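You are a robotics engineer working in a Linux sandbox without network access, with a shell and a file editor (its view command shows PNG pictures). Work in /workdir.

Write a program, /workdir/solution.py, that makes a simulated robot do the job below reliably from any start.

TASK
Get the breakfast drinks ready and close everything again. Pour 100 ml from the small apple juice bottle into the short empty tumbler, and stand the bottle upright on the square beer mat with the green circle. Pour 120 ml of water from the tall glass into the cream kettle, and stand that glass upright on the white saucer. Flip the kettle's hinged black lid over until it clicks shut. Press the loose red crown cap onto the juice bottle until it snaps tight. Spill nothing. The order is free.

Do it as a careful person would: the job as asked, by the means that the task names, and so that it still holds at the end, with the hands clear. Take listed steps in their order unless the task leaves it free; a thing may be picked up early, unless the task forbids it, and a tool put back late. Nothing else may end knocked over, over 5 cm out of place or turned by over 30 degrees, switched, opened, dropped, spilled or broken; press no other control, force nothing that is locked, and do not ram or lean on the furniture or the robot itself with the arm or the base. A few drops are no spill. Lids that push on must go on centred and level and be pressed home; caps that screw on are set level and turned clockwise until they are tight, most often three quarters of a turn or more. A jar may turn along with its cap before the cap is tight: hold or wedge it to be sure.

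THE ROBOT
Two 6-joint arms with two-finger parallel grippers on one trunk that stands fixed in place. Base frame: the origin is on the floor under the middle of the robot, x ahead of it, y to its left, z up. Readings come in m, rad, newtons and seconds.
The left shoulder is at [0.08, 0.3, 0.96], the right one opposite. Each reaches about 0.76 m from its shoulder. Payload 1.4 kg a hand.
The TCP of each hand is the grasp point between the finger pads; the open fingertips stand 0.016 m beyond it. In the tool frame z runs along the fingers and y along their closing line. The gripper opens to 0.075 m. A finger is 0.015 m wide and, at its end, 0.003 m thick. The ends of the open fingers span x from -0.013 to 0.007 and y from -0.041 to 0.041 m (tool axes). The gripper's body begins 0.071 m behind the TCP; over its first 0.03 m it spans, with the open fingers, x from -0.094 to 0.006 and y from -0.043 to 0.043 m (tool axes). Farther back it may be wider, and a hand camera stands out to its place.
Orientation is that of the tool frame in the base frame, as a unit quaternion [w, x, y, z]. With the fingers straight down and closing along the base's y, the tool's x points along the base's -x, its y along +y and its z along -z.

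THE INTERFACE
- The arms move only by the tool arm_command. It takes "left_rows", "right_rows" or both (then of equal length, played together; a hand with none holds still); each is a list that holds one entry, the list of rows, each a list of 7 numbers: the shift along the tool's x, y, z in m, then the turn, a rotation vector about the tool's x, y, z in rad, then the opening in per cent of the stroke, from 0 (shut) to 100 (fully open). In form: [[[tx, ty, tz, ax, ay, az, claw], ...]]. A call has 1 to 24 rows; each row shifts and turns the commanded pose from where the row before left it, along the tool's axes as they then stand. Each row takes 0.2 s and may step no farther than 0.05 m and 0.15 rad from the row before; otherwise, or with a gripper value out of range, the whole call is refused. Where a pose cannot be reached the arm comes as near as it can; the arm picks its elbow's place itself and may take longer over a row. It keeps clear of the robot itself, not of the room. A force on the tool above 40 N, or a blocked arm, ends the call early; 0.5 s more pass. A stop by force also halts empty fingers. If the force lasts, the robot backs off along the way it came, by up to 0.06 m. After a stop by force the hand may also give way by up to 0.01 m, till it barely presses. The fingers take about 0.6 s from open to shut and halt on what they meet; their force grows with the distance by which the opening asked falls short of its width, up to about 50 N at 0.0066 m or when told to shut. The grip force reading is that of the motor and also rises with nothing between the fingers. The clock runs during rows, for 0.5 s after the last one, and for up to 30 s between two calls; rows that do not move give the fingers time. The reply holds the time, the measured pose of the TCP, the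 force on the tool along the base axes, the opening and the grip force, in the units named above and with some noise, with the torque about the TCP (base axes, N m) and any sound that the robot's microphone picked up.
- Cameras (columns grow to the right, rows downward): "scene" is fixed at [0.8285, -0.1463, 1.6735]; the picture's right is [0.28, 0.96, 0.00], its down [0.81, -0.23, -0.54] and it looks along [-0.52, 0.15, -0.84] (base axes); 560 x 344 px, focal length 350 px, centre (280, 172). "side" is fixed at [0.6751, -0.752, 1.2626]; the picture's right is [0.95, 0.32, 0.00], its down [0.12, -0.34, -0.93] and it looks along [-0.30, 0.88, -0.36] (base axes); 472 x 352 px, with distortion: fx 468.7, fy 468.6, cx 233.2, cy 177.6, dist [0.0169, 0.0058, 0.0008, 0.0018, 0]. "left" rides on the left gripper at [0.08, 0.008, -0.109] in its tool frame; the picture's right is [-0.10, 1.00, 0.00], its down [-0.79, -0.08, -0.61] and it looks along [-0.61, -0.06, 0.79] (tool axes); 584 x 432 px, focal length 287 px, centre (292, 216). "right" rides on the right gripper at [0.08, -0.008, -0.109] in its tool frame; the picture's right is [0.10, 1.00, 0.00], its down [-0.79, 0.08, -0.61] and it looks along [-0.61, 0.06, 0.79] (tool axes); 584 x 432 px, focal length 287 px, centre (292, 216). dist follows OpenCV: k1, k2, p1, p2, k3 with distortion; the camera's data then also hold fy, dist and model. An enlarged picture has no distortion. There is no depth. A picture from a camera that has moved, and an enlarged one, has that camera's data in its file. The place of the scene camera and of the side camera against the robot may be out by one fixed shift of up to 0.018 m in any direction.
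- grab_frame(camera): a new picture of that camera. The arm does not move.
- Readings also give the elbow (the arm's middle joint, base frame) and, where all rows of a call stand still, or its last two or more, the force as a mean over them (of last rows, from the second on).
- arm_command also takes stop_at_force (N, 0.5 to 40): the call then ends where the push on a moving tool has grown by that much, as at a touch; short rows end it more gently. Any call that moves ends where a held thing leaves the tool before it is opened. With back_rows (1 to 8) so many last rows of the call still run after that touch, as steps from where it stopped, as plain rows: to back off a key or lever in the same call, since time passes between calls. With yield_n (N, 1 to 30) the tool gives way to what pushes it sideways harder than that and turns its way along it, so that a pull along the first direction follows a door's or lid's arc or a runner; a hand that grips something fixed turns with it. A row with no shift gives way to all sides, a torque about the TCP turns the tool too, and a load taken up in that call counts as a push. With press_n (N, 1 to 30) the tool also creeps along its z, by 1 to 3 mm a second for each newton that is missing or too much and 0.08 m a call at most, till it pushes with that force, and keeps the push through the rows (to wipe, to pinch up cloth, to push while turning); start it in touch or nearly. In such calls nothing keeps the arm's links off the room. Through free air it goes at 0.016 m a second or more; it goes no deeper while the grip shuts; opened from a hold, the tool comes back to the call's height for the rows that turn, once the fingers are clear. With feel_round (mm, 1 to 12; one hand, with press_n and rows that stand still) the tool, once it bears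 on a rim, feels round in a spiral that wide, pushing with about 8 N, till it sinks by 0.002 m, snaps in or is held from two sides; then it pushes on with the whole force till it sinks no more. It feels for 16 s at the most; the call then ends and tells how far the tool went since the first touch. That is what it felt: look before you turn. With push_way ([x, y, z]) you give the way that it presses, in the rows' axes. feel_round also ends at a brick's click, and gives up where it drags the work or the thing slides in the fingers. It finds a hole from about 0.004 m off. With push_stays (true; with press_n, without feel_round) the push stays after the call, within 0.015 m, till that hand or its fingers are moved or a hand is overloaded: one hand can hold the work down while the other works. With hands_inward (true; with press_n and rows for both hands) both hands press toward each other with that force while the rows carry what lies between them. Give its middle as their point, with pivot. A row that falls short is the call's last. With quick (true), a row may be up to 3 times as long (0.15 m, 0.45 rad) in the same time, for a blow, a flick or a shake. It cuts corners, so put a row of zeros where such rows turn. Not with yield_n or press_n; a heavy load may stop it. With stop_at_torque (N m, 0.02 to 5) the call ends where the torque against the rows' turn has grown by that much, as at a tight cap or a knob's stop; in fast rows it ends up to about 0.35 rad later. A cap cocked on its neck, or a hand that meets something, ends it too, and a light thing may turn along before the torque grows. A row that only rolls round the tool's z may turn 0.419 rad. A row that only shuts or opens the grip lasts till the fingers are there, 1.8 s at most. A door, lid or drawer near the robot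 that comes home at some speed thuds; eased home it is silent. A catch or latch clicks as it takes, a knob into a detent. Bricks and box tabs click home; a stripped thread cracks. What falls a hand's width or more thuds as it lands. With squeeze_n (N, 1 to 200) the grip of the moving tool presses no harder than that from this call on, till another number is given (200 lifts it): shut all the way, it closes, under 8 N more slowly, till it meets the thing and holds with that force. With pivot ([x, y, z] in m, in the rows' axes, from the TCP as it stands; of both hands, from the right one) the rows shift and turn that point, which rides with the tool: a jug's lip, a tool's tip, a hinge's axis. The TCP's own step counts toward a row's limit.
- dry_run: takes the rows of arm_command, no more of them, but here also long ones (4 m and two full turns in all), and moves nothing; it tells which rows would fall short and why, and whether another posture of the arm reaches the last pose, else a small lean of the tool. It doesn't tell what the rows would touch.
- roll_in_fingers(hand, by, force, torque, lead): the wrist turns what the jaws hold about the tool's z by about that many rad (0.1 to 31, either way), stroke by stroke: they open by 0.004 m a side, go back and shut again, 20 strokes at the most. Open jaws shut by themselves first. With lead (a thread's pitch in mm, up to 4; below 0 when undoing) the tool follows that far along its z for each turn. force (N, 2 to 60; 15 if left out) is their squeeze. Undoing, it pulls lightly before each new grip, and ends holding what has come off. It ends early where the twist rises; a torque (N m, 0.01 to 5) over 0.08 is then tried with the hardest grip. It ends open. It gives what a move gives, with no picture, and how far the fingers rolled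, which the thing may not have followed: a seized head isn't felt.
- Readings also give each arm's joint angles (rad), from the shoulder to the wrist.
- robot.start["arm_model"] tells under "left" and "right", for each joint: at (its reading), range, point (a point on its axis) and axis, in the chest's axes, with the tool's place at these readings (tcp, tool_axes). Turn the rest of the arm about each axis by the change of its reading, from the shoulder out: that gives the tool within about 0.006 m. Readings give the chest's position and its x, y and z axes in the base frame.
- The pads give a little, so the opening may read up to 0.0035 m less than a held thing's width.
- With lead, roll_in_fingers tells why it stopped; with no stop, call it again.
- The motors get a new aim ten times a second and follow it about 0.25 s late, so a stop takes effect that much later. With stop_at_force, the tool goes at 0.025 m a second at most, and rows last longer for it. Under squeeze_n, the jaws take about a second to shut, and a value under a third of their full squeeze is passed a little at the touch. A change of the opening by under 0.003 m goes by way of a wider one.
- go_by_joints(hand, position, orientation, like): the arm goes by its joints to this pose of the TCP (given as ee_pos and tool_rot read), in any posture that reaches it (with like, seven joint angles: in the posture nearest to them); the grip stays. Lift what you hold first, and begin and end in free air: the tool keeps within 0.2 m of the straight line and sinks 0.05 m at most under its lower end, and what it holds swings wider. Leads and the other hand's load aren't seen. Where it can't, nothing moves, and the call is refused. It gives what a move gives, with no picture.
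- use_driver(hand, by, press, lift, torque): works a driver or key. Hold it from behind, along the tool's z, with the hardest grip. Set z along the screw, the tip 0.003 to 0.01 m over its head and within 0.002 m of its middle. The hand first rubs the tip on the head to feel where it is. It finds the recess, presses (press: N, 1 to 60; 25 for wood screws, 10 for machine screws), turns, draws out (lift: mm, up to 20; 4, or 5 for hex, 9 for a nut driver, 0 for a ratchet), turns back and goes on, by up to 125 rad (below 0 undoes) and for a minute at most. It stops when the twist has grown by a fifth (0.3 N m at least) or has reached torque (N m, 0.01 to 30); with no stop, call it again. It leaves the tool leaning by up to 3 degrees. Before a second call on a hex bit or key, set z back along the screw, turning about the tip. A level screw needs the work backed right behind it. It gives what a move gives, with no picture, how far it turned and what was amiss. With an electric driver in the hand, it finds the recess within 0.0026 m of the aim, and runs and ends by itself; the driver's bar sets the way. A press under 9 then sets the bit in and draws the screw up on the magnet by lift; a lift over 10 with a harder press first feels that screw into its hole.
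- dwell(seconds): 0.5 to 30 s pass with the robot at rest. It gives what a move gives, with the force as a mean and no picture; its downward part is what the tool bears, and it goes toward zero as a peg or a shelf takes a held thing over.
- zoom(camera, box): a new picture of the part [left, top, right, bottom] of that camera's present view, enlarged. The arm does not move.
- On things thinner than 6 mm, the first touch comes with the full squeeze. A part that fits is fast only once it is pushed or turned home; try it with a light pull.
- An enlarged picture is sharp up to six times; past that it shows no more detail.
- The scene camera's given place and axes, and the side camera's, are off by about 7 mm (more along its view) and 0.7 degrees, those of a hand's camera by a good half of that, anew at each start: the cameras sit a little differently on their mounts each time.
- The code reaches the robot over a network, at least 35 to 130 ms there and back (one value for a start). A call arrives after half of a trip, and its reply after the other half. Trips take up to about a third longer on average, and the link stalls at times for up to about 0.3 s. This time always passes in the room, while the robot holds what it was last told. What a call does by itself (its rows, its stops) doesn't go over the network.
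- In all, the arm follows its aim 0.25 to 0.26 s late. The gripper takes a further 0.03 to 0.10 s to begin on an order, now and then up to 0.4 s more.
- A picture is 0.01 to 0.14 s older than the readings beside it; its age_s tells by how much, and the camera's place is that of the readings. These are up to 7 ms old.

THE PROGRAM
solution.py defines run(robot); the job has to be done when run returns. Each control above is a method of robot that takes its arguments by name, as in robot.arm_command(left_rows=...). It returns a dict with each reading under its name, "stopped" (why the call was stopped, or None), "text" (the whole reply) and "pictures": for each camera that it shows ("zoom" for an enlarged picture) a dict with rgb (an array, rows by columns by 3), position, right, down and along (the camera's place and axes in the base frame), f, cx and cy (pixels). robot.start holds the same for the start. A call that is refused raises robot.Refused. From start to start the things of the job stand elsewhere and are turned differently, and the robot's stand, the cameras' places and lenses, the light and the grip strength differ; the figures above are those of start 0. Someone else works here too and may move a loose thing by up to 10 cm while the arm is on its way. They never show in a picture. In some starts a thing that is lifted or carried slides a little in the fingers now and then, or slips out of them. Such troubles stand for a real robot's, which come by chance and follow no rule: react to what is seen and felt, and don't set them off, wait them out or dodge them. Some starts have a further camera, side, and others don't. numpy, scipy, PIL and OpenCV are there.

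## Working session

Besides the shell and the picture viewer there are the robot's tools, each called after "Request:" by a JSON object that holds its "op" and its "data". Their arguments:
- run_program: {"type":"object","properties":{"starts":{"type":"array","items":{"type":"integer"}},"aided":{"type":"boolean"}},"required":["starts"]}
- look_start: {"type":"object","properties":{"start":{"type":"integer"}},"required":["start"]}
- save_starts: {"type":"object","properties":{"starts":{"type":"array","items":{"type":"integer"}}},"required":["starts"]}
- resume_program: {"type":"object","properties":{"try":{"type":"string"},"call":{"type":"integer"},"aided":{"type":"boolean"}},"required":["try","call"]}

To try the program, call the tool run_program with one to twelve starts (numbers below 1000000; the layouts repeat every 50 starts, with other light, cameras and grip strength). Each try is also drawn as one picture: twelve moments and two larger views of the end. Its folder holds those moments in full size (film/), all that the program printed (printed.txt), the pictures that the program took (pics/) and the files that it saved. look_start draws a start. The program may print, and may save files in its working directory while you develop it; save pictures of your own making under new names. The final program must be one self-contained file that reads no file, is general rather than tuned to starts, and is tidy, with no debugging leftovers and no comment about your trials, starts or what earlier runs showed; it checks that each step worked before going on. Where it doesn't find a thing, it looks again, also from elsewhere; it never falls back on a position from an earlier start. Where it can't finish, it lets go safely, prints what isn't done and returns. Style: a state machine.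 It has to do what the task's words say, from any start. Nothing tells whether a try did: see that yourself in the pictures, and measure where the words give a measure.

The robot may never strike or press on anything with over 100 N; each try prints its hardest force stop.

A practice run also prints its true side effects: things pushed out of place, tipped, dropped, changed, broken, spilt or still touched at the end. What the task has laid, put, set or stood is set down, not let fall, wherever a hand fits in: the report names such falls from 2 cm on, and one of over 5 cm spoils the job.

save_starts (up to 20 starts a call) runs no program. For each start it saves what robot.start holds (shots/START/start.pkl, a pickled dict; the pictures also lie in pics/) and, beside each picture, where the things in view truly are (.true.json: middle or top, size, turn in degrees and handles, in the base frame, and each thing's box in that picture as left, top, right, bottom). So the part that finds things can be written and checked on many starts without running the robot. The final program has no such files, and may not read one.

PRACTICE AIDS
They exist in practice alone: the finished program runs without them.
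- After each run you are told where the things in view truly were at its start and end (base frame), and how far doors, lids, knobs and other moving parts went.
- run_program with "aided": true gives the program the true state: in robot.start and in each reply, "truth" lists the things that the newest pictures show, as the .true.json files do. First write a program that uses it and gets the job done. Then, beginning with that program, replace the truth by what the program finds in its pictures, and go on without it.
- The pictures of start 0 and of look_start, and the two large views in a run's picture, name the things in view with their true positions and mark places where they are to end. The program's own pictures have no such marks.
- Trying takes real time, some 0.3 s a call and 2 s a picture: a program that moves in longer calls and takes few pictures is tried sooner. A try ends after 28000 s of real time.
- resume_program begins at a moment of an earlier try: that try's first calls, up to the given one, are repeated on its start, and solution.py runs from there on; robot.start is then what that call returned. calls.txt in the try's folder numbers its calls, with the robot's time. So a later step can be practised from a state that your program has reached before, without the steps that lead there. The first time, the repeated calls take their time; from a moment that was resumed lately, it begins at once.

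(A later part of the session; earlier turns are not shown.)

```bash
cd /workdir; cat src/h_job.py
```

```text
# ---------------------------------------------------------------------------------------------------------------
# The job, as a state machine: each state does one step, checks it and returns the next state.
# ---------------------------------------------------------------------------------------------------------------

SHORTFALL, LEAST_PULSE, GAUGE_ERROR, OFF_CENTRE = 6.0, 9.0, 4.0, 0.012
RUN_UP = rad(8)
MOST_PULSES, MOST_TROUBLES = 6, 6
PRESSES = (2, 4, 6, 8, 10, 12, 14, 16)
CAP_NUDGES = (0.0, 0.0, 0.001, -0.001)
NEEDS = {"bottle": "survey", "glass": "survey", "cap": "bottle", "lid": "glass"}


@dataclass
class Drink:
    """One pour of the job. It is made in pulses, with a look at the level after each.

    A trickle would cling to the vessel's wall, so a pulse sets in at once, keeps up an even flow (ml a second) and is
    cut off. pulse holds the tilts of the last pulse till its outcome has been measured.
    """

    vessel: str
    receiver: str
    stand: str
    amount: float
    first_pulse: float
    ready_tilt: float
    most_tilt: float
    flow: float
    content: float = None
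    poured: float = 0.0
    pulses: int = 0
    pulse: np.ndarray = None
    tilt_error: float = 0.0
    checked: bool = False

    @property
    def unmeasured(self):
        return self.pulse is not None

    @property
    def wanting(self):
        return self.amount - self.poured > SHORTFALL and self.pulses < MOST_PULSES

    @property
    def left(self):
        return self.content - self.poured

    @property
    def weight(self):
        return EMPTY_WEIGHTS[self.vessel] + 0.0098 * self.left

    @property
    def start_tilt(self):
        return max(self.ready_tilt, VESSELS[self.vessel].onset(self.left) - self.tilt_error - RUN_UP)

    def outflow(self, tilts, error):
        """The millilitres that have run out at the end of each row, with the rows going from one tilt to the next."""
        fine = np.interp(np.arange(0.25, len(tilts) - 0.9, 0.25), np.arange(len(tilts)), tilts)
        return VESSELS[self.vessel].poured(self.left, fine + error, ROW_TIME / 4)[3::4]

    def next_pulse(self):
        """The tilts, from row to row, that let out what is wanted next."""
        wanted = max((self.amount if self.pulses else self.first_pulse) - self.poured, LEAST_PULSE)
        rows = int(np.clip(round(wanted / self.flow / ROW_TIME), 3, 16))
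        onsets = VESSELS[self.vessel].onset(self.left - np.linspace(0, wanted, rows)) - self.tilt_error

        def tilts(lead):
            flowing = np.minimum(onsets + lead, self.most_tilt)
            return np.r_[np.linspace(self.start_tilt, flowing[0], 4)[:-1], flowing[:-1],
                         np.linspace(flowing[-1], self.ready_tilt - Pour.LOWERING, 6)]

        leads = rad(np.arange(0, 16, 0.5))
        return tilts(np.interp(wanted, [self.outflow(tilts(lead), self.tilt_error)[-1] for lead in leads], leads))

    def learn(self, poured):
        """Takes in what a look showed to have been poured in all, and the error of the tilt that explains it."""
        errors = self.tilt_error + rad(np.linspace(-3, 3, 13))
        error = np.interp(poured - self.poured, [self.outflow(self.pulse, error)[-1] for error in errors], errors)
        self.tilt_error += (error - self.tilt_error) * (0.8 if self.pulses == 1 else 0.35)
        self.poured, self.pulse, self.checked = poured, None, False


class Job:
    def __init__(self, robot):
        self.arms = {hand: Arm(robot, hand) for hand in SIDE}
        self.table = Table(robot, self.arms)
        self.drinks = {
            "bottle": Drink("bottle", "tumbler", "mat", amount=100, first_pulse=72, flow=24,
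                            ready_tilt=rad(69), most_tilt=rad(96)),
            "glass": Drink("glass", "kettle", "saucer", amount=120, first_pulse=90, flow=28,
                           ready_tilt=rad(54), most_tilt=rad(85))}
        self.to_do, self.part, self.troubles = ["survey", "bottle", "cap", "glass", "lid"], "survey", Counter()
        self.arm, self.presses = self.arms["left"], 0
        self.drink = self.pour = self.source = self.mouth = None

    def run(self):
        state = self.withdraw
        while state:
            say('STATE', state.__name__, self.part, 't', LAST.get('time'))
            try:
                state = state()
            except (Trouble, ValueError, self.table.robot.Refused) as trouble:
                say('TROUBLE', repr(trouble), __import__('traceback').format_exc() if isinstance(trouble, ValueError) else '')
                print(f"Trouble with the {self.part}: {trouble}")
                self.troubles[self.part] += 1
                state = self.recover if self.troubles[self.part] <= MOST_TROUBLES + 2 else self.finish

    def done(self):
        """Ticks off the present part. Once a drink has been closed, its vessel is to be looked at a last time."""
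        self.to_do.remove(self.part)
        if NEEDS.get(self.part) in self.drinks.keys() - self.to_do:
            self.to_do.append(NEEDS[self.part])
        return self.clear_hands

    def withdraw(self):
        for arm in self.arms.values():
            arm.opening = 0.0
            arm.follow([shifted(arm.goal, [-0.08, 0, 0.1]), arm.chain.tool(PARKED[arm.hand])])
            arm.hop(arm.goal)
        return self.survey

    def survey(self):
        self.table.survey(rad(3) * (self.troubles["survey"] % 3))
        for name, drink in self.drinks.items():
            drink.content = self.table.gauge(name, (drink.amount, np.inf), least=1, most=3)
            if drink.content is None:
                raise Trouble(f"the level in the {name} is not to be seen")
        self.order_parts()
        return self.done()

    def order_parts(self):
        """Begins with the drink after which both have more room."""
        table, merits = self.table, {}
        things = dict(table.things)
        for first, second in (("bottle", "glass"), ("glass", "bottle")):
            merit = plan_transfer(table, self.drinks[first])[0]
            table.things[first] = pose(table.seat(self.drinks[first].stand))
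            table.lid_angle = 0.0 if first == "glass" else LID_OPEN
            both = [merit, plan_transfer(table, self.drinks[second])[0]]
            say('   order', first, mm(both))
            merits[first] = min(both) + 0.2 * sum(both)
            table.things, table.lid_angle = dict(things), LID_OPEN
        if merits["glass"] > merits["bottle"]:
            self.to_do = ["survey", "glass", "lid", "bottle", "cap"]

    def clear_hands(self):
        for arm in self.arms.values():
            way_out, arm.way_out = arm.way_out, None
            if way_out is not None:
                arm.follow([shifted(arm.goal, way_out)], speed=0.07)
        for arm in self.arms.values():
            self.table.park(arm)
        return self.choose

    def choose(self):
        """Takes the next part that can be done; a troublesome one waits for the others, and at last is given up."""
        hopeful = [part for part in self.to_do if self.troubles[part] < MOST_TROUBLES]
        begun = [name for name, drink in self.drinks.items() if drink.pulses]
        awaited = [part for part in self.to_do if part in hopeful or part not in begun]
        parts = [part for part in hopeful if NEEDS.get(part) not in awaited]
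        if not parts:
            return self.finish
        self.part = min(parts, key=lambda part: self.troubles[part] // 3)
        return {"survey": self.survey, "cap": self.take_cap, "lid": self.shut_lid}.get(self.part, self.check_drink)

    def reach_for(self, name, tool, away, opening):
        """Brings the open hand nearly to a grip on a thing, with looks on the way. Tells whether it is still there."""
        arm, table = self.arm, self.table
        arm.opening = opening
        if table.approach(arm, shifted(tool, away), name):
            return False
        arm.way_out = away
        arm.follow([shifted(tool, 0.15 * away)], speed=0.07)
        arm.settle()
        return not table.confirm(name)

    def grasp(self, name, grip):
        """Shuts the fingers on a standing thing, which that brings into the middle between them."""
        arm, opening = self.arm, self.arm.opening
        arm.open_to(0.0)
        say('   grasp', name, 'width', arm.width, 'tool err', mm(arm.tool[:3, 3] - arm.goal[:3, 3]))
        if abs(arm.width - GRIP_WIDTHS[name]) > 0.005:
            arm.open_to(opening)
            self.table.doubted.add(name)
            raise Trouble(f"the fingers did not close on the {name}")
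        self.source = self.table.things.pop(name)[:3, 3]
        grip = np.linalg.inv(arm.tool) @ pose(self.source, rot_about(2, bearing((arm.tool @ grip)[:3, 0])))
        grip[1, 3] = -grip[1, 2] * (0.08 if name in VESSELS else 0.0)
        arm.hold(name, grip)

    def set_down(self, place):
        """Lowers what the hand holds onto a place till that bears it, and lets go."""
        arm = self.arm
        tool = standing_tools(place, arm.grip, bearing((arm.goal @ arm.grip)[:3, 0]))
        for height in (0.04, 0.025, 0.01):
            arm.hop(shifted(tool, height * UP))
        if arm.borne > 0.7 * arm.weight:
            arm.settle(0.003)
        for share in (0.6, 0.5, 0.0):
            arm.hop(shifted(tool, -0.002 * UP), share * arm.weight)
        say('   down: tool err', mm(arm.tool[:3, 3] - tool[:3, 3]), 'true err', true_error(arm.held, arm.tool @ arm.grip, True))
        self.let_go(place[2])

    def let_go(self, height):
        arm, name = self.arm, self.arm.held
        self.table.note(name, pose([*(arm.tool @ arm.grip)[:2, 3], height]))
        arm.held = None
        arm.open_to(STROKE if name in VESSELS else CAP_OPENING)
        arm.relax()

    def check_drink(self):
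        """A drink is done when enough has been poured and its vessel stands in the middle of its stand."""
        table = self.table
        drink = self.drink = self.drinks[self.part]
        table.review([drink.vessel])
        if drink.unmeasured:
            self.measure(looks=3)
        if drink.unmeasured:
            raise Trouble("the level is not to be seen")
        if not drink.wanting and not drink.checked:
            poured = self.read_poured(drink.poured + np.array([-45, 45]), least=2, most=3)
            say('   CHECKED', drink.vessel, poured, 'was %.1f' % drink.poured)
            drink.checked = True
            if poured is not None:
                drink.poured = poured if abs(poured - drink.poured) > 2 * GAUGE_ERROR else (poured + drink.poured) / 2
        off_centre = np.linalg.norm((table.place(drink.vessel) - table.place(drink.stand))[:2])
        say('   standing off by', mm([off_centre]), 'true', true_error(drink.vessel, table.things[drink.stand]))
        return self.take_vessel if drink.wanting or off_centre > OFF_CENTRE else self.done()

    def take_vessel(self):
        table, drink, name = self.table, self.drink, self.part
        if drink.wanting:
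            table.confirm(drink.receiver)
        merit, hand, grip = plan_transfer(table, drink)
        say('   plan', name, hand, mm([merit]), mm(np.linalg.inv(grip)[:3, 3]), 'pitch %.0f' % np.degrees(np.arcsin(-grip[2, 2])))
        if merit < LEAST_MERIT:
            raise Trouble(f"no room to handle the {name}")
        self.arm, self.pour, place = self.arms[hand], None, table.place(name)
        tool, away, _ = plan_stand(table.space(hand, [name] + table.under(place)), name, place, grip)
        if not self.reach_for(name, tool, away, STROKE):
            return self.clear_hands
        self.arm.follow([tool], speed=0.03)
        self.arm.settle()
        self.grasp(name, grip)
        return self.lift_vessel

    def lift_vessel(self):
        arm, weight, standing = self.arm, self.drink.weight, self.arm.goal
        arm.reset_trim()
        arm.hop(standing, weight / 2)
        for height in (0.005, 0.02, 0.04, HOVER):
            arm.hop(shifted(standing, height * UP), weight)
            say('      lift', height, 'borne %.1f of %.1f' % (arm.borne, weight), 'tool err', mm(arm.tool[:3, 3] - arm.goal[:3, 3]), 'true err', true_error(arm.held, arm.tool @ arm.grip, True))
            if arm.borne < weight / 2:
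                arm.report_slip()
        self.table.check_grip(arm)
        arm.way_out = None
        return self.carry_to_receiver if self.drink.wanting else self.carry_to_stand

    def pouring_tools(self, tilts):
        return self.pour.vessel_pose(np.asarray(tilts, float)) @ np.linalg.inv(self.arm.grip)

    def tilt_between(self, first, last):
        self.arm.follow(self.pouring_tools(np.linspace(first, last, 12)), speed=0.1, spin=0.4)

    def carry_to_receiver(self):
        arm, table, drink = self.arm, self.table, self.drink
        table.review()
        self.pour = plan_pour(table.space(arm.hand), drink, table.place(drink.receiver), arm.grip, self.pour)
        say('   pour plan', mm([self.pour.merit]), 'way/turn', np.degrees([self.pour.way, self.pour.turn]).round(), mm([self.pour.gap, self.pour.aside]))
        if self.pour.merit < 2 * LEAST_MERIT:
            raise Trouble(f"no room to pour into the {drink.receiver}")
        table.travel(arm, self.pouring_tools([0])[0])
        return self.pour_pulse

    def pour_pulse(self):
        arm, table, drink = self.arm, self.table, self.drink
        raised = drink.ready_tilt - Pour.LOWERING
        if table.confirm(drink.receiver):
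            return self.carry_to_receiver
        self.tilt_between(0, raised)
        try:
            if not table.confirm(drink.receiver, needed=False):
                self.tip(raised)
        finally:
            self.tilt_between(raised, 0)
        former_grip = arm.grip
        table.check_grip(arm)
        if drink.unmeasured:
            true_poses = self.pour.vessel_pose(drink.pulse) @ np.linalg.inv(former_grip) @ arm.grip
            drink.pulse = np.arccos(true_poses[:, 2, 2])
            self.measure(looks=0)
        return self.carry_to_stand if drink.unmeasured or not drink.wanting else self.carry_to_receiver

    def tip(self, raised):
        arm, drink = self.arm, self.drink
        steps = round((drink.start_tilt - raised) / rad(4))
        for tool in self.pouring_tools(np.linspace(raised, drink.start_tilt, steps + 1)[1:]):
            arm.hop(tool)
        say('   before ready: tool err', mm(arm.tool[:3, 3] - arm.goal[:3, 3]), 'tilt miss %.2f' % np.degrees(np.arccos((arm.tool @ arm.grip)[2, 2]) - drink.start_tilt))
        arm.settle(0.0, 1)
        arm.settle(0.005, 2)
        say('   ready: tool err', mm(arm.tool[:3, 3] - arm.goal[:3, 3]), 'tilt miss %.2f' % np.degrees(np.arccos((arm.tool @ arm.grip)[2, 2]) - drink.start_tilt), 'true err', true_error(drink.vessel, self.table.pose_of(drink.vessel), True))
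        drink.pulse, drink.pulses = drink.next_pulse(), drink.pulses + 1
        outflow = drink.outflow(drink.pulse, drink.tilt_error)
        say('   PULSE', drink.vessel, 'start %.1f peak %.2f rows %d error %.2f expect %.1f from %.1f' % (np.degrees(drink.start_tilt), np.degrees(drink.pulse.max()), len(outflow), np.degrees(drink.tilt_error), outflow[-1], drink.left))
        arm.send(arm.aims_for(self.pouring_tools(drink.pulse[1:]), arm.weight - 0.0098 * outflow))

    def read_poured(self, span, least, most):
        """How much has been poured, or None: juice as it stands in the tumbler, water by what the glass has left."""
        drink = self.drink
        if drink.receiver == "tumbler":
            return self.table.gauge(drink.receiver, span, least, most)
        left = self.table.gauge(drink.vessel, drink.content - span[::-1], least, most)
        return None if left is None else drink.content - left

    def measure(self, looks):
        """Reads the outcome of the last pulse, with up to so many looks by an idle hand."""
        drink = self.drink
        expected = drink.poured + drink.outflow(drink.pulse, drink.tilt_error)[-1]
        self.arm.rest(1.0)
        poured = self.read_poured(np.array([max(drink.poured - 10, expected - 55), expected + 55]), 0, looks)
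        if poured is not None:
            drink.learn(poured)
            say('   POURED', drink.vessel, '%.1f (expected %.1f) error now %.2f' % (poured, expected, np.degrees(drink.tilt_error)))

    def hover_over(self, place, least_merit=-np.inf):
        """Carries the vessel to above a place from which the hand can get away."""
        arm, table = self.arm, self.table
        tool, way_out, merit = plan_stand(table.space(arm.hand, table.under(place)), arm.held, place, arm.grip)
        say('   stand plan', mm([merit]))
        if merit < least_merit:
            raise Trouble(f"no room to set the {arm.held} down")
        table.travel(arm, shifted(tool, HOVER * UP))
        arm.way_out = way_out

    def carry_to_stand(self):
        arm, table, drink = self.arm, self.table, self.drink
        table.review()
        self.hover_over(table.seat(drink.stand), 2 * LEAST_MERIT)
        table.check_grip(arm)
        if drink.unmeasured:
            self.measure(looks=2)
        if drink.wanting and not drink.unmeasured:
            return self.carry_to_receiver
        if table.confirm(drink.stand):
            return self.carry_to_stand
        self.set_down(table.seat(drink.stand))
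        return self.clear_hands

    def take_cap(self):
        table = self.table
        table.review(["cap", "bottle"])
        merit, hand, grip = plan_capping(table)
        say('   cap plan', hand, mm([merit]), 'pitch %.0f' % np.degrees(np.arccos(-grip[2, 2])))
        if merit < 0:
            raise Trouble("no room to handle the cap")
        arm = self.arm = self.arms[hand]
        tool = plan_cap(table.space(hand, ["cap"]), table.place("cap"), grip)[0]
        if not self.reach_for("cap", tool, 0.05 * UP, CAP_OPENING):
            return self.clear_hands
        tool = shifted(tool, self.centre_on_cap())
        arm.follow([tool], speed=0.03)
        self.grasp("cap", grip)
        self.find_cap_in_hand([0.008, 0.005, 0])
        arm.follow([shifted(tool, 0.05 * UP)], speed=0.06)
        arm.way_out, self.presses = None, 0
        return self.carry_cap

    def centre_on_cap(self):
        """Moves the open fingers to over where the hand's own camera shows the cap; returns that shift."""
        arm, table = self.arm, self.table
        views = table.close_views("cap", [arm.hand])
        frame, agreement, _ = table.locate("cap", views, table.place("cap"), (0.012, 0.012))
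        shift = frame[:3, 3] - table.place("cap")
        if agreement < 0.5 or np.linalg.norm(shift) < 0.004:
            return np.zeros(3)
        table.note("cap", frame)
        arm.follow([shifted(arm.goal, shift)], speed=0.03)
        arm.settle()
        return shift

    def find_cap_in_hand(self, reach):
        arm, held = self.arm, self.table.pose_of("cap")
        views = self.table.views_round([arm.hand], held[:3, 3], 0.035)
        for view in views:
            view.robot_balls = NO_BALLS
        frame, agreement, _ = fit(views, partial(outline, "cap"), held, [*reach, 0, 0, 0], finest=0.0002)
        say('      cap in hand', dump('cap', views=views, held=held, reach=reach, tool=arm.tool, frame=frame), mm((np.linalg.inv(held) @ frame)[:3, 3]), 'q %.2f' % agreement, 'grip', mm((np.linalg.inv(arm.tool) @ frame)[:3, 3]), 'err', true_error('cap', frame, True))
        if agreement < 0.4:
            raise Trouble("the cap does not sit well in the fingers")
        arm.grip = np.linalg.inv(arm.tool) @ frame

    def carry_cap(self):
        arm, table = self.arm, self.table
        mouth = table.place("bottle") + VESSELS["bottle"].height * UP
        tool, merit = plan_cap(table.space(arm.hand, ["bottle"]), mouth, arm.grip)
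        if merit < 0:
            raise Trouble("no room to set the cap on")
        table.travel(arm, shifted(tool, 0.045 * UP))
        arm.settle()
        if table.confirm("bottle"):
            return self.carry_cap
        self.mouth = mouth
        self.find_cap_in_hand([0, 0.002, 0.005])
        return self.aim_cap

    def aim_cap(self):
        """Brings the cap over the mouth. The hand's camera sees both, so its own errors cancel."""
        arm, table = self.arm, self.table
        for height, reach in ((0.032, 0.01), (0.022, 0.003)):
            self.lower_cap(height)
            views = table.views_round([arm.hand], self.mouth, 0.035)
            cap = np.array([[*table.pose_of("cap")[:3, 3] + CAP_HEIGHT / 2 * UP, CAP_RADIUS + 0.001]])
            frame, agreement, _ = fit(views, mouth_ring, pose(self.mouth), [reach, reach, 0, 0, 0, 0], cap, 0.0002)
            say('      mouth', dump('mouth', views=views, before=self.mouth, frame=frame, cap=table.pose_of('cap'), tool=arm.tool), mm(frame[:3, 3] - self.mouth), 'q %.2f' % agreement, 'err', true_error('bottle', frame), 'cap err', true_error('cap', table.pose_of('cap'), True))
            if agreement < 0.45:
                table.doubted.add("bottle")
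                raise Trouble("the bottle's mouth is not to be seen")
            self.mouth = frame[:3, 3]
        self.mouth = self.mouth + CAP_NUDGES[self.presses] * table.pose_of("cap")[:3, 0]
        for height in (0.014, 0.009, 0.005):
            self.lower_cap(height)
        for _ in range(4):
            if self.lower_cap(0.003) < 0.0005:
                break
        return self.press_cap

    def lower_cap(self, height):
        """Takes the cap to a height over the mouth; returns how far to the side of it that leaves the cap."""
        arm = self.arm
        arm.rebase()
        arm.follow([shifted(arm.goal, self.mouth + height * UP - self.table.pose_of("cap")[:3, 3])], speed=0.02)
        say('      lower', height, 'model', mm(self.table.pose_of('cap')[:3, 3] - self.mouth), 'true cap-mouth', cap_offset())
        return np.linalg.norm((self.table.pose_of("cap")[:3, 3] - self.mouth)[:2])

    def press_cap(self):
        """Presses harder and harder till the cap snaps.

        If it met the mouth at another height than thought, it may have been aimed amiss; then it is pressed less
        hard, and aimed anew with that height.
        """
        arm, table = self.arm, self.table
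        arm.heard, arm.way_out = "", 0.04 * UP
        self.lower_cap(-0.006)
        touch = table.pose_of("cap")[:3, 3]
        for force in PRESSES:
            arm.follow([arm.goal], weight=-force)
            moved = table.pose_of("cap")[:3, 3] - touch
            say('      press', force, 'model', mm(moved), 'true cap-mouth', cap_offset())
            amiss = force >= 12 and abs(touch[2] - self.mouth[2]) > 0.0012 and moved[2] > -0.003
            if "snap" in arm.heard or amiss or np.linalg.norm(moved[:2]) > 0.006:
                break
        arm.follow([arm.goal], weight=0.0)
        if "snap" in arm.heard:
            arm.held = None
            arm.open_to(CAP_OPENING)
            arm.relax()
            say('   capped', cap_offset())
            return self.done()
        self.mouth, self.presses = np.r_[self.mouth[:2], touch[2]], self.presses + 1
        arm.follow([shifted(arm.goal, 0.048 * UP)], speed=0.04)
        if self.presses == len(CAP_NUDGES):
            raise Trouble("the cap does not snap on")
        self.find_cap_in_hand([0.004, 0.002, 0])
        return self.aim_cap

    def shut_lid(self):
        table = self.table
        table.review(["kettle"])
        kettle = table.things["kettle"]
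        options = [(*plan_lid(table.space(hand, ["lid"]), kettle), arm) for hand, arm in self.arms.items()]
        choice, merit, arm = max(options, key=lambda option: option[1])
        say('   lid plan', arm.hand, mm([o[1] for o in options]))
        if merit < -0.01:
            raise Trouble("no room to shut the lid")
        self.arm, arm.opening = arm, 0.0
        if table.approach(arm, lid_stroke(kettle, choice, LID_BEHIND), "kettle"):
            return self.clear_hands
        arm.heard, angle = "", LID_BEHIND
        for lower, force in ((rad(40), 0), (rad(15), 0), (0, 0), (0, 4), (0, 10)):
            arm.follow(lid_stroke(kettle, choice[None], np.linspace(angle, lower, 12)), speed=0.06, weight=-force)
            arm.rest()
            angle = lower
            if "click" in arm.heard:
                break
        arm.follow([arm.goal], weight=0.0)
        arm.follow(lid_stroke(kettle, choice[None], np.linspace(angle, rad(70), 8)), speed=0.1)
        if "click" not in arm.heard:
            raise Trouble("the lid did not click")
        table.lid_angle = 0.0
        return self.done()

    def recover(self):
        """Lets go safely of whatever is held, so that its part can be tried again."""
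        arm, table = self.arm, self.table
        if self.troubles[self.part] > MOST_TROUBLES:
            table.doubted.clear()
        if arm.held and arm.slipped and (arm.width < 0.004 or (arm.held in VESSELS and arm.borne < arm.weight / 2)):
            self.let_go(self.source[2])
        elif arm.held in VESSELS:
            if arm.width < arm.first_width - NARROWING:
                heights, radii = VESSELS[arm.held].outer[:1:-1].T
                slide = np.interp(arm.width / 2 + 0.001, radii, heights) - np.linalg.inv(arm.grip)[2, 3]
                arm.grip = arm.grip @ pose(-slide * UP)
            self.put_back()
        elif arm.held:
            arm.follow([shifted(arm.goal, 0.03 * UP)], speed=0.05, weight=0.0)
            table.travel(arm, shifted(plan_cap(table.space(arm.hand), self.source, arm.grip)[0], 0.05 * UP))
            arm.way_out = 0.05 * UP
            self.set_down(self.source)
        return self.clear_hands

    def put_back(self):
        """Stands the vessel where it was taken from, or on its stand if there is no way back."""
        place = self.source
        try:
            self.hover_over(place, 2 * LEAST_MERIT)
        except Trouble:
            place = self.table.seat(self.drink.stand)
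            self.hover_over(place)
        self.set_down(place)

    def finish(self):
        print("Not done: " + ", ".join(self.to_do) if self.to_do else "All done.")
        for drink in self.drinks.values():
            print(f"Poured {drink.poured:.0f} ml of {drink.amount} ml into the {drink.receiver}.")


def run(robot):
    robot = Rec(robot)
    Job(robot).run()
```

```bash
cd /workdir; cat src/b_things.py src/c_planning.py
```

```text
# ---------------------------------------------------------------------------------------------------------------
# The things on the table. Profiles are rows of (height, radius); a thing's place is the middle of its foot.
# ---------------------------------------------------------------------------------------------------------------

WEIR = 0.59


def segment(radius, cut):
    """The area of a circle beyond a line at this distance from its middle."""
    cut = np.clip(cut / radius, -1, 1)
    return radius ** 2 * (np.arccos(cut) - cut * np.sqrt(1 - cut ** 2))


class Vessel:
    """A body of revolution that holds liquid."""

    def __init__(self, outer, inner):
        self.outer, self.inner = np.array(outer), np.array(inner)
        self.height, self.mouth = self.outer[-1]
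        self.radius = self.outer[:, 1].max()
        self.levels = np.linspace(self.inner[0, 0], self.height, 150)
        self.bores = np.interp(self.levels, *self.inner.T)
        self.slice_ml = 1e6 * (self.levels[1] - self.levels[0])

    def outer_radius(self, height):
        return np.interp(height, *self.outer.T)

    def bore(self, height):
        return np.interp(height, *self.inner.T)

    def volume(self, level):
        """Millilitres in the upright vessel when filled to this height above its foot."""
        areas = np.pi * self.bores ** 2
        return np.interp(level, self.levels, (np.cumsum(areas) - areas / 2 - areas[0] / 2) * self.slice_ml)

    def holds(self, tilt, head=0.0):
        """The millilitres in the vessel at a tilt while the surface stands so high over the lip."""
        cuts = self.bores[-1] - (self.height - self.levels) / np.tan(tilt) - head / np.sin(tilt)
        return segment(self.bores, cuts).sum(-1) * self.slice_ml

    def onset(self, volume):
        """The tilt at which so many millilitres begin to run out."""
        tilts = rad(np.arange(100, 30, -1.0))
        return np.interp(volume, self.holds(tilts[:, None]), tilts)

    def poured(self, volume, tilts, seconds):
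        """The millilitres that have run over the lip, as over a weir, after each of these tilts has lasted so long."""
        heads, mouth, out = np.linspace(0, 0.05, 26), self.bores[-1], [0.0]
        flows = 1e6 * WEIR * segment(mouth, mouth - heads) * np.sqrt(9.81 * heads)
        for tilt in tilts:
            head = np.interp(volume - out[-1], self.holds(tilt, heads[:, None]), heads)
            out.append(out[-1] + seconds * np.interp(np.sqrt(head), np.sqrt(heads), flows ** 0.25) ** 4)
        return np.array(out[1:])

    def balls(self):
        """Balls (x, y, z, radius) that cover the vessel: along its axis and round its foot and mouth."""
        heights = np.linspace(0.028, self.height - self.mouth, 6)
        core = np.column_stack([0 * heights, 0 * heights, heights, self.outer_radius(heights)])
        ring = heading(np.arange(8) * np.pi / 4)
        edges = [np.column_stack([ring * (r - 0.006) + UP * h, np.full(8, 0.007)])
                 for h, r in ((0.006, self.outer[1, 1]), (self.height - 0.006, self.mouth))]
        return np.vstack([core] + edges)


VESSELS = {
    "bottle": Vessel([(0, 0.025), (0.004, 0.0278), (0.097, 0.0278), (0.12, 0.0235), (0.14, 0.0178), (0.158, 0.013),
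                      (0.19, 0.0125)],
                     [(0.006, 0.0252), (0.097, 0.0252), (0.12, 0.021), (0.14, 0.0152), (0.158, 0.0104),
                      (0.19, 0.0098)]),
    "glass": Vessel([(0, 0.0275), (0.002, 0.0286), (0.15, 0.0304)], [(0.0135, 0.0265), (0.15, 0.0282)]),
    "tumbler": Vessel([(0, 0.0345), (0.002, 0.0357), (0.088, 0.0394)], [(0.015, 0.0336), (0.088, 0.0373)]),
    "kettle": Vessel([(0, 0.076), (0.016, 0.078), (0.196, 0.06)], [(0.02, 0.075), (0.196, 0.057)]),
}
GRIP_WIDTHS = {"bottle": 0.0554, "glass": 0.059, "cap": 0.0285}
EMPTY_WEIGHTS = {"bottle": 2.35, "glass": 2.8}
SEAT_HEIGHTS = {"mat": 0.002, "saucer": 0.006}
MAT_HEIGHT, MAT_CIRCLE = 0.003, 0.036
SAUCER_RADIUS, SAUCER_HEIGHT = 0.06, 0.014
CAP_RADIUS, CAP_HEIGHT = 0.0148, 0.008
LID_OPEN, LID_RADIUS, LID_MIDDLE, LID_TOP, LID_THICKNESS = rad(82), 0.056, 0.0575, 0.006, 0.012
LID_BEHIND = rad(112)
LID_HINGE = np.array([0.0615, 0.0, 0.199])
LID_KNOB = np.array([-0.0745, 0.0, 0.02])
HANDLE, HANDLE_RADIUS = np.array([[0.075, 0, 0.18], [0.12, 0, 0.174], [0.126, 0, 0.058], [0.085, 0, 0.046]]), 0.0105
SWITCH = 0.111 * heading(rad(-60)) + 0.022 * UP


def lid_frame(kettle, angle):
    """Frame at the hinge, z out of the lid's top, the lid along -x. The kettle's own x points to its handle."""
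    return kettle @ pose(LID_HINGE, rot_about(1, angle))


def posts_of(name, frame, lid_angle):
    """Upright rounded cylinders (x, y, radius, bottom, top, padding) that cover a thing."""
    x, y, z = frame[:3, 3]
    if name == "bottle":
        steps = [(0.028, 0.11), (0.025, 0.128), (0.021, 0.145), (0.016, 0.194)]
    elif name == "kettle":
        steps = [(0.078, 0.06), (0.073, 0.12), (0.067, 0.16), (0.063, 0.196)]
    elif name in VESSELS:
        steps = [(VESSELS[name].radius, VESSELS[name].height)]
    else:
        steps = {"saucer": [(SAUCER_RADIUS, SAUCER_HEIGHT)], "cap": [(CAP_RADIUS, CAP_HEIGHT)], "mat": []}[name]
    posts = [[x, y, radius, z, z + top, 0] for radius, top in steps]
    if name == "kettle":
        parts = apply(frame, [[0.125, 0, 0], [0.1, 0, 0], [0.078, 0, 0], [-0.06, 0, 0], SWITCH])
        spans = [(0.014, 0.04, 0.19), (0.014, 0.03, 0.197), (0.014, 0.03, 0.197), (0.019, 0.16, 0.196),
                 (0.022, 0, 0.035)]
        posts += [[p[0], p[1], radius, z + low, z + top, 0] for p, (radius, low, top) in zip(parts, spans)]
        if lid_angle is not None:
            posts += lid_posts(frame, lid_angle)
    return posts


def widened(posts, by):
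    return [[x, y, radius + by, *rest] for x, y, radius, *rest in posts]


def lid_posts(kettle, angle):
    ring = np.vstack([0.046 * heading(np.arange(14) * np.pi / 7), 0.022 * heading(np.arange(6) * np.pi / 3)])
    points = apply(lid_frame(kettle, angle), np.vstack([ring - [LID_MIDDLE, 0, 0], LID_KNOB]))
    return [[x, y, 0, z, z, 0.011] for x, y, z in points]


# ---------------------------------------------------------------------------------------------------------------
# Planning: every choice of a pose or a path is the one with the most room to things, robot and joint limits.
# ---------------------------------------------------------------------------------------------------------------

AMPLE, TIGHT, LEAST_MERIT = 0.035, 0.006, -0.02
GRIP_DEPTH = 0.005
APPROACH = 0.085
HOVER = 0.06
DROOP = 0.045
CLUTTER_HEIGHT = 0.15
ROBOT_POSTS = [[-0.05, 0, 0.035, 0, 2, 0], [0.06, 0.3, 0.05, 0, 0.99, 0], [0.06, -0.3, 0.05, 0, 0.99, 0]]
GRIPS = {"bottle": [(15, 0.084), (21, 0.082), (27, 0.084), (32, 0.088)],
         "glass": [(20, 0.08), (27, 0.08), (10, 0.11), (15, 0.095), (25, 0.095), (35, 0.1), (45, 0.11)]}
CAP_PITCHES = rad([0, 12, 20])
CAP_OPENING = 0.05


def balls_in_hand(name, grip):
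    """The balls of a vessel in the tool frame; grip is the vessel's pose in that frame."""
    balls = VESSELS[name].balls()
    return np.column_stack([apply(grip, balls[:, :3]), balls[:, 3]])


def post_distance(centres, radii, posts):
    posts = np.asarray(posts, np.float32)
    centres = centres.astype(np.float32)[..., None, :]
    out = np.hypot(centres[..., 0] - posts[:, 0], centres[..., 1] - posts[:, 1]) - posts[:, 2]
    over = np.maximum(posts[:, 3] - centres[..., 2], centres[..., 2] - posts[:, 4])
    distance = np.hypot(np.maximum(out, 0), np.maximum(over, 0)) + np.minimum(np.maximum(out, over), 0) - posts[:, 5]
    return (distance.min(-1) - radii).min(-1)


class Space:
    """What one arm has to keep clear of. The table beyond x = far counts as cluttered."""

    def __init__(self, chain, posts, far):
        self.chain, self.posts, self.far = chain, ROBOT_POSTS + posts, far

    def room(self, tools, balls, load=NO_BALLS, resting=False, reaching_down=0):
        """Least distance for each tool pose. A resting load and the first few balls may touch the table."""
        joints, slack = self.chain.solve(tools.reshape(-1, 4, 4))
        room = np.minimum(slack * 0.2, 0.1)
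        on_tool = np.vstack([balls, load])
        reachable = np.flatnonzero(slack > 0)
        for part in np.array_split(reachable, len(reachable) // 300 + 1):
            centres, radii = self.chain.balls(joints[part], on_tool)
            x, y, z = np.moveaxis(centres, -1, 0)
            floor = z - TABLE_Z
            floor[:, :reaching_down] = 1
            if resting:
                floor[:, len(balls):len(on_tool)] = 1
            crossbar = np.hypot(np.maximum(x - 0.15, 0), np.maximum(z - 0.865, 0))
            clutter = np.maximum(np.minimum(self.far - x, 0.65 - np.abs(y)), z - TABLE_Z - CLUTTER_HEIGHT)
            fixed = (np.minimum.reduce([floor + 0.008, crossbar, clutter + 0.01]) - radii).min(-1)
            shoulder, elbow, _, _ = self.chain.links(joints[part])
            along = unit(elbow - shoulder)[:, None]
            offset = centres[:, :len(on_tool)] - shoulder[:, None]
            offset -= along * np.clip((offset * along).sum(-1, keepdims=True), 0, UPPER_ARM)
            own = (np.linalg.norm(offset, axis=-1) - on_tool[:, 3]).min(-1) - 0.045
            room[part] = np.minimum.reduce([room[part], fixed, own, post_distance(centres, radii, self.posts)])
        return room.reshape(tools.shape[:-2])

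    def route(self, start, goal, balls, load=NO_BALLS):
        """The poses of a short, free path, or None. With a load the tool goes straight and turns about the vertical."""
        rng, level = np.random.default_rng(0), len(load) > 0
        ends = self.room(np.array([start, goal]), balls, load)

        def poses_of(corners):
            if level:
                return densify(corners, 0.015, 0.1)
            joints = self.chain.joints(np.array(corners))
            counts = (np.abs(np.diff(joints, axis=0)) @ [30, 30, 25, 15, 12, 8]).astype(int) + 2
            return self.chain.tool(np.vstack([np.linspace(a, b, n) for a, b, n in zip(joints, joints[1:], counts)]))

        def shortfall(poses):
            wanted = np.full(len(poses), 0.03)
            for end, room in zip((start, goal), ends):
                distance, angle = gap_between(poses, end)
                wanted = np.minimum(wanted, room - 0.003 + 0.15 * (distance + 0.1 * angle))
            if np.abs(np.diff(self.chain.joints(poses), axis=0)).max(initial=0) > 0.6:
                return 1.0
            return (wanted - self.room(poses, balls, load)).max()

        def raised(frame, height):
            return shifted(frame, UP * max(0, height - frame[2, 3]))

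        heights = max(start[2, 3], goal[2, 3]) + np.array([0, 0.04, 0.08, 0.13, 0.19])
        paths = [[start, goal]] + [[start, raised(start, h), raised(goal, h), goal] for h in heights]
        middles = blend(start, goal, rng.uniform(0.1, 0.9, 800))
        turns = rng.normal(0, 0.45, (800, 3)) * (UP if level else 1)
        middles = pose(middles[:, :3, 3] + rng.normal([-0.03, 0, 0.06], [0.1, 0.1, 0.07], (800, 3)),
                       rot(turns) @ middles[:, :3, :3])
        for middle in middles[self.room(middles, balls, load) > 0.03][:90]:
            first, last = (raised(end, min(middle[2, 3], end[2, 3] + rng.uniform(-0.1, 0.25))) for end in (start, goal))
            paths.append([start, first, middle, last, goal])
        paths.sort(key=lambda path: np.dot([1, 0.1], np.sum(gap_between(np.array(path[:-1]), np.array(path[1:])), 1)))
        best, least = None, 0.018
        reachable = (path for path in paths if self.chain.solve(np.array(path[1:-1] or [goal]))[1].min() > 0)
        for poses in map(poses_of, reachable):
            lack = shortfall(poses)
            if lack <= 0:
                return poses
            if lack < least:
                best, least = poses, lack
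        return best


def worth(room):
    """What a clearance is worth: no more once it is ample, and much less once it is tight."""
    return np.minimum(room, AMPLE) + 3 * np.minimum(room - TIGHT, 0)


def search(merit_of, low, high, count):
    """The best parameters between two bounds, by sampling and narrowing in; also their merit."""
    rng = np.random.default_rng(0)
    low, high = np.array(low, float), np.array(high, float)
    samples = rng.uniform(low, high, (count, len(low)))
    for spread in (0.12, 0.08, 0.08, 0.04, 0.04, 0.02):
        best = samples[np.argsort(-merit_of(samples))[:12]]
        samples = np.vstack([best, np.repeat(best, 20, 0) + rng.normal(0, spread, (240, len(low))) * (high - low)])
        samples = np.clip(samples, low, high)
    merits = merit_of(samples)
    return samples[merits.argmax()], merits.max()


def side_grip(pitch, height):
    """A vessel's pose in the tool frame when it is gripped from the side at this height."""
    axes = tool_axes(0, pitch)
    return np.linalg.inv(pose(UP * height + GRIP_DEPTH * axes[:, 2], axes))


def top_grip(pitch):
    """The cap's pose in the tool frame when it is gripped from above, with the fingertips on the table."""
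    return pose([-0.003, 0, FINGER_END - 0.0015], rot_about(1, np.pi + pitch))


def standing_tools(place, grip, yaws):
    """Tool poses that hold a thing upright at a place."""
    return pose(place, rot_about(2, yaws)) @ np.linalg.inv(grip)


def plan_stand(space, name, place, grip):
    """The best tool pose at a standing vessel, the shift to where the open hand is clear of it, and the merit."""
    vessel = VESSELS[name]
    yaws, slopes = (grid.ravel() for grid in np.meshgrid(rad(np.arange(-130, 131, 5.0)), [0.3, 0.8, 1.6, 4.0]))
    tools = standing_tools(place, grip, yaws)
    over_top = place[2] + vessel.height + 0.045 - tools[:, 2, 3]
    aways = (UP * slopes[:, None] - heading(yaws)) * np.minimum(APPROACH, over_top / slopes)[:, None]
    outward = shifted(tools[:, None], np.linspace(0, 1, 5)[:, None] * aways[:, None])
    upward = shifted(tools[:, None], np.array([0, HOVER / 2, HOVER])[:, None] * UP)
    own_posts = posts_of(name, pose(place), None)
    room = np.minimum.reduce([
        space.room(outward, hand_balls()).min(1),
        space.room(upward, hand_balls(2 * vessel.radius), balls_in_hand(name, grip), resting=True).min(1),
        post_distance(apply(outward, BODY_BALLS[:, :3]), BODY_BALLS[:, 3], own_posts).min(1) + 0.012])
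    merit = worth(room) - 0.003 * np.abs(space.chain.joints(tools)[:, 4]) - 0.001 * np.abs(slopes - 0.8)
    best = merit.argmax()
    return tools[best], aways[best], merit[best]


def plan_cap(space, place, grip):
    """The best tool pose that holds the cap level at a place; also its merit."""
    tools = standing_tools(place, grip, rad(np.arange(-180, 180, 5.0)))
    upward = shifted(tools[:, None], np.array([0, 0.025, 0.05])[:, None] * UP)
    room = space.room(upward, hand_balls(CAP_OPENING), reaching_down=6)
    merit = np.minimum(room.min(1), AMPLE) - 0.003 * np.abs(space.chain.joints(tools)[:, 5])
    return tools[merit.argmax()], merit.max()


def plan_capping(table):
    """The merit, the hand and the grip that serve best to take the cap and set it on; upright fingers are preferred."""
    mouth, options = table.place("bottle") + VESSELS["bottle"].height * UP, []
    for hand in SIDE:
        for pitch in CAP_PITCHES:
            grip = top_grip(pitch)
            merit = min(plan_cap(table.space(hand, ["cap"]), table.place("cap"), grip)[1],
                        plan_cap(table.space(hand, ["cap", "bottle"]), mouth, grip)[1])
            options.append((merit - 0.05 * pitch, (merit, hand, grip)))
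    return max(options, key=lambda option: option[0])[1]


class Pour:
    """Poses of a vessel that tilts toward a receiver, with its lip over the receiver once it is ready to flow.

    way: the direction of the tilt; turn: the hand's yaw from it; gap: the lip's height over the rim; aside: how far
    the stream falls beside the middle; unwind: how far the hand yaws back as the vessel comes upright.
    The stream is thrown the farther the more the vessel tilts. As drips fall behind it, it is aimed as far
    ahead as a margin to the rim allows.
    """

    LOWERING, RIM_MARGIN = rad(12), 0.038

    def __init__(self, drink, place, choice, merit=None):
        self.drink, self.place, self.choice, self.merit = drink, place, choice, merit
        self.vessel, self.receiver = VESSELS[drink.vessel], VESSELS[drink.receiver]
        self.way, self.turn, self.gap, self.aside, self.unwind = np.moveaxis(choice, -1, 0)

    def vessel_pose(self, tilt):
        toward, across, ready = heading(self.way), heading(self.way + np.pi / 2), self.drink.ready_tilt

        def axes_at(angle, spin):
            return rot(across * np.asarray(angle)[..., None]) @ rot_about(2, self.way + self.turn + spin)

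        flowing = np.maximum(tilt, ready)
        lip = self.vessel.mouth * heading(-self.turn) + self.vessel.height * UP
        over = self.receiver.height + self.gap + 0.03 * np.maximum(1 / np.tan(flowing), 0)
        thrown = np.interp(flowing, rad([66, 90]), [0.07, 0.225]) * np.sqrt(2 * self.gap / 9.81)
        ahead = self.receiver.bores[-1] - self.RIM_MARGIN - np.abs(self.aside) / 3 - thrown
        aim = self.place + ahead[..., None] * toward + self.aside[..., None] * across + over[..., None] * UP
        foot = aim - (axes_at(flowing, 0) @ lip[..., None])[..., 0]
        lift = np.asarray(np.interp(tilt, [0, ready - self.LOWERING, ready], [0.05, 0.025, 0]))
        return pose(foot + lift[..., None] * UP, axes_at(tilt, self.unwind * np.clip(1 - tilt / ready, 0, 1)))


def stream_room(drink, grip, turns):
    """How far the hand keeps from the stream, for each of its turns from the direction of the tilt."""
    vessel = VESSELS[drink.vessel]
    balls, lips = hand_balls(2 * vessel.radius), vessel.mouth * heading(-turns) + vessel.height * UP
    axes = rot_about(1, drink.most_tilt - rad(8)) @ rot_about(2, turns)
    from_lips = apply(np.linalg.inv(grip), balls[:, :3]) - lips[:, None]
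    ahead, aside, above = np.moveaxis(from_lips @ np.swapaxes(axes, 1, 2), -1, 0)
    distances = np.linalg.norm([np.minimum(ahead - 0.012, 0), aside, np.maximum(above, 0)], axis=0) - balls[:, 3]
    return distances.min(-1) - 0.45 * vessel.mouth


def plan_pour(space, drink, place, grip, former=None):
    """The best way to pour from a held vessel into the receiver at a place, or the former way while that is as good."""
    ready, most = drink.ready_tilt, drink.most_tilt
    tilts = np.array([0, ready - Pour.LOWERING, 0, ready / 3, 2 * ready / 3, ready, (ready + most) / 2, most])
    drooping = np.arange(len(tilts)) < 2
    balls, load = hand_balls(2 * VESSELS[drink.vessel].radius), balls_in_hand(drink.vessel, grip)
    leeway = 0.8 * (VESSELS[drink.receiver].bores[-1] - 0.028)

    def merit_of(choices):
        tools = Pour(drink, place, choices[:, None]).vessel_pose(tilts) @ np.linalg.inv(grip)
        joints, slack = space.chain.solve(tools[:, 2:])
        good = (slack.min(1) > 0) & (np.abs(np.diff(joints, axis=1)).max((1, 2)) < 1.2)
        room = -0.2 + 0.1 * np.minimum(slack.min(1), 0)
        drooped = shifted(tools[good], -DROOP * drooping[:, None] * UP)
        room[good] = (space.room(drooped, balls, load) + 0.02 * drooping).min(1)
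        _, turn, gap, aside, unwind = choices.T
        return (worth(np.minimum(room, 0.022)) + 0.017 + np.minimum(stream_room(drink, grip, turn) - 0.009, 0)
                - 0.12 * (gap - 0.02) - 0.15 * np.abs(aside) - 0.025 * np.abs(np.cos(turn))
                - 0.003 * np.abs(joints[:, -1, 4]) - 0.003 * np.abs(unwind))

    if former and merit_of(former.choice[None])[0] > min(former.merit - 0.002, 0.015):
        return Pour(drink, place, former.choice, former.merit)
    low, high = [-np.pi, rad(-130), 0.015, -leeway, -0.8], [np.pi, rad(130), 0.18, leeway, 0.8]
    return Pour(drink, place, *search(merit_of, low, high, 10000))


def plan_transfer(table, drink):
    """The merit, the hand and the side grip that serve best to take, pour and set down a vessel."""
    name, options = drink.vessel, []
    places = [table.place(name), table.seat(drink.stand)]
    for hand in SIDE:
        free = table.space(hand, [name])
        for pitch, height in GRIPS[name]:
            grip = side_grip(rad(pitch), height)
            ends = [plan_stand(table.space(hand, [name] + table.under(place)), name, place, grip)[2]
                    for place in places]
            options.append((ends, hand, grip, free))
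    best = (-np.inf, None, None)
    for ends, hand, grip, free in sorted(options, key=lambda option: -min(option[0])):
        if 0.8 * min(ends) + 0.2 * AMPLE > best[0] + 0.002:
            merits = ends + [plan_pour(free, drink, table.place(drink.receiver), grip).merit]
            best = max(best, (0.8 * min(merits) + 0.2 * np.mean(merits), hand, grip), key=lambda option: option[0])
    return best


def lid_stroke(kettle, choice, angles):
    """Tool poses whose shut fingertips lie on the lid's top at these angles.

    choice: the touched spot (from the hinge, to the side), the tool's yaw and pitch at first and at last, its roll.
    """
    reach, aside, yaw, pitch, last_yaw, last_pitch, roll = np.moveaxis(choice, -1, 0)
    done = np.clip(1 - angles / LID_OPEN, 0, 1)
    axes = tool_axes(yaw + done * (last_yaw - yaw), pitch + done * (last_pitch - pitch), roll)
    lid, spot = lid_frame(kettle, angles), np.stack([-reach, aside, 0 * reach + LID_TOP + 0.004], -1)
    return lid @ pose(spot, np.swapaxes(lid[..., :3, :3], -1, -2) @ axes) @ pose([0.003, 0, 0.004 - FINGER_END])


def plan_lid(space, kettle):
    """The best stroke that folds the lid shut, in a space without the lid; also its merit."""
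    angles = np.r_[LID_BEHIND, np.linspace(LID_OPEN, 0, 5)]
    to_lid = np.linalg.inv(lid_frame(kettle, np.minimum(angles, LID_OPEN)))
    balls = hand_balls(0)[4:]
    lid = [[-LID_MIDDLE, 0, LID_RADIUS, LID_TOP - LID_THICKNESS, LID_TOP, 0], [*LID_KNOB[:2], 0.013, 0, 0.028, 0]]

    def merit_of(choices):
        tools = lid_stroke(kettle, choices[:, None], angles)
        joints, slack = space.chain.solve(tools)
        good = (slack.min(1) > 0) & (np.abs(np.diff(joints, axis=1)).max((1, 2)) < 0.7)
        room = np.full(len(choices), -0.2)
        from_lid = post_distance(apply(to_lid @ tools[good], balls[:, :3]), balls[:, 3], lid)
        room[good] = np.minimum(space.room(tools[good], balls) + 0.01, from_lid + 0.012).min(1)
        reach, aside, yaw, pitch, last_yaw, last_pitch, roll = choices.T
        on_lid = np.minimum(LID_RADIUS - np.hypot(reach - LID_MIDDLE, aside),
                            np.hypot(reach + LID_KNOB[0], aside) - 0.008)
        return (np.minimum(room, AMPLE) + 2 * np.minimum(on_lid - 0.018, 0) + 0.2 * reach + 0.006 * np.sin(last_pitch)
                - 0.004 * (np.abs(last_yaw - yaw) + np.abs(last_pitch - pitch)) - 0.001 * np.abs(roll))

    return search(merit_of, [0.055, -0.036, -1.9, -0.1, -1.9, 0.3, -1.9], [0.095, 0.036, 1.9, 1.5, 1.9, 1.5, 1.9], 5000)


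def plan_lookout(space, camera, balls, points, blockers, former):
    """A tool pose from which the hand's camera sees the points well and otherwise than from the former places."""
    middle = points.mean(0)

    def cameras_of(choices):
        way, rise, distance, roll = choices.T
        axes = tool_axes(way, rise, roll)
        return pose(middle - distance[:, None] * axes[..., 2], axes @ rot_about(0, -0.35))

    def merit_of(choices):
        cameras = cameras_of(choices)
        room = space.room(cameras @ np.linalg.inv(camera), balls)
        eyes = cameras[room > 0, :3, 3]
        rays, to_balls = points - eyes[:, None], blockers[:, :3] - eyes[:, None]
        ahead = unit(rays) @ np.swapaxes(to_balls, 1, 2)
        crossed = (to_balls ** 2).sum(-1)[:, None] - ahead ** 2 < blockers[:, 3] ** 2
        hidden = np.ones(len(choices))
        hidden[room > 0] = (crossed & (ahead > 0) & (ahead < np.linalg.norm(rays, axis=-1)[..., None])).any(-1).mean(-1)
        way, rise, distance, _ = choices.T
        glare = np.clip(np.cos(way) * np.cos(rise) - 0.35, 0, 1)
        repeated = sum(np.exp(-np.linalg.norm(cameras[:, :3, 3] - place, axis=-1) / 0.15) for place in former)
        return (60 * np.minimum(room - AMPLE, 0) - 2 * hidden - glare - repeated
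                - 0.7 * np.abs(rise - 0.8) - 0.5 * distance)

    choice, merit = search(merit_of, [-np.pi, 0.45, 0.25, -np.pi], [np.pi, 1.35, 0.75, np.pi], 8000)
    return cameras_of(choice[None])[0] @ np.linalg.inv(camera), merit
```

```bash
cd /workdir; sed -n '/\[160\]/,$p' runs/057_start101/out.txt | cut -c1-240 | head -60; echo; cat runs/057_start101/printed.txt | tail -5; ls runs/057_start101
```

```text
[160]    ready: tool err [-1.0, -0.6, -0.7] tilt miss 0.32 true err [3.5, -1.2, -1.6, 'tilt 65.9/66']
[160]    PULSE glass start 65.5 peak 83.12 rows 13 error -0.50 expect 35.5 from 111.2
[161]    !!! MOVED highball glass [0.465, -0.219, 1.029] [0.439, -0.262, 1.082] arm_command
[163]       grip glass  swing 0 slide 0 q 0.55 seen 0.65 err [3.5, -0.9, -0.9, 'tilt 0.4/1']
[165]       level glass  ['scene'] 0.0468 74.5 ml q 0.64 seen 0.40 rival 0.77
[166] FINGER
[166] STATE carry_to_stand glass t 241.3
[167]       locate kettle  ['scene'] reach 0.035 moved [0.6, 1.2, 0.0] q 0.74 seen 0.29 err [-0.3, 0.2, -23.0]
[167]       presence kettle q 0.75 seen 0.29 ratio 1.00
[168]       locate tumbler  ['scene'] reach 0.035 moved [-27.0, 35.4, 0.0] q 0.06 seen 0.03 err [-26.3, 33.6]
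[168]       presence tumbler q 0.00 seen 0.00 ratio 0.00
[169]       locate bottle  ['scene'] reach 0.035 moved [36.2, 10.0, 0.0] q 0.24 seen 0.22 err [36.1, 9.6]
[169]       presence bottle q 0.26 seen 0.06 ratio 0.24
[169]    stand plan [34.4]
[169]    !!! MOVED highball glass [0.439, -0.262, 1.082] [0.279, -0.186, 0.897] arm_command
[171]       grip glass  swing 0 slide 0 q 0.52 seen 0.71 err [0.4, -1.8, -2.3, 'tilt 0.5/1']
[173]       level glass  ['scene'] 0.0230 21.1 ml q 0.00 seen 0.00 rival 0.00
[173]    lookout glass right merit -0.13 [ 0.2541 -0.3019  0.9566]
[176]       level glass  ['scene', 'right'] 0.0230 21.1 ml q 0.00 seen 0.00 rival 0.00
[176]    lookout glass right merit -0.73 [ 0.1973 -0.2157  1.0581]
[179]       level glass  ['scene', 'right', 'right'] 0.0230 21.1 ml q 0.52 seen 0.99 rival 0.72
[179]    POURED glass 174.7 (expected 120.0) error now 0.55
[180]       locate saucer  ['scene'] reach 0.035 moved [7.2, 0.8, 0.0] q 0.35 seen 0.17 err [5.0, 0.6]
[180]       presence saucer q 0.85 seen 0.12 ratio 1.04
[181]    lookout saucer right merit -0.17 [ 0.285  -0.2904  0.8368]
[183]       locate saucer  ['scene', 'right'] reach 0.13 moved [0.0, 0.0, 0.0] q 0.87 seen 1.06 err [-2.2, -0.2]
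[185]       locate saucer  ['scene', 'right', 'scene', 'right'] reach 0.008 moved [0.6, 0.6, 0.0] q 0.75 seen 2.73 err [-1.6, 0.4]
[185]       found saucer q 0.83 seen 2.77
[187] TABLE

calls.txt
dump.pkl
film
film.png
log.pkl
out.txt
pics
printed.txt
solution.py
```

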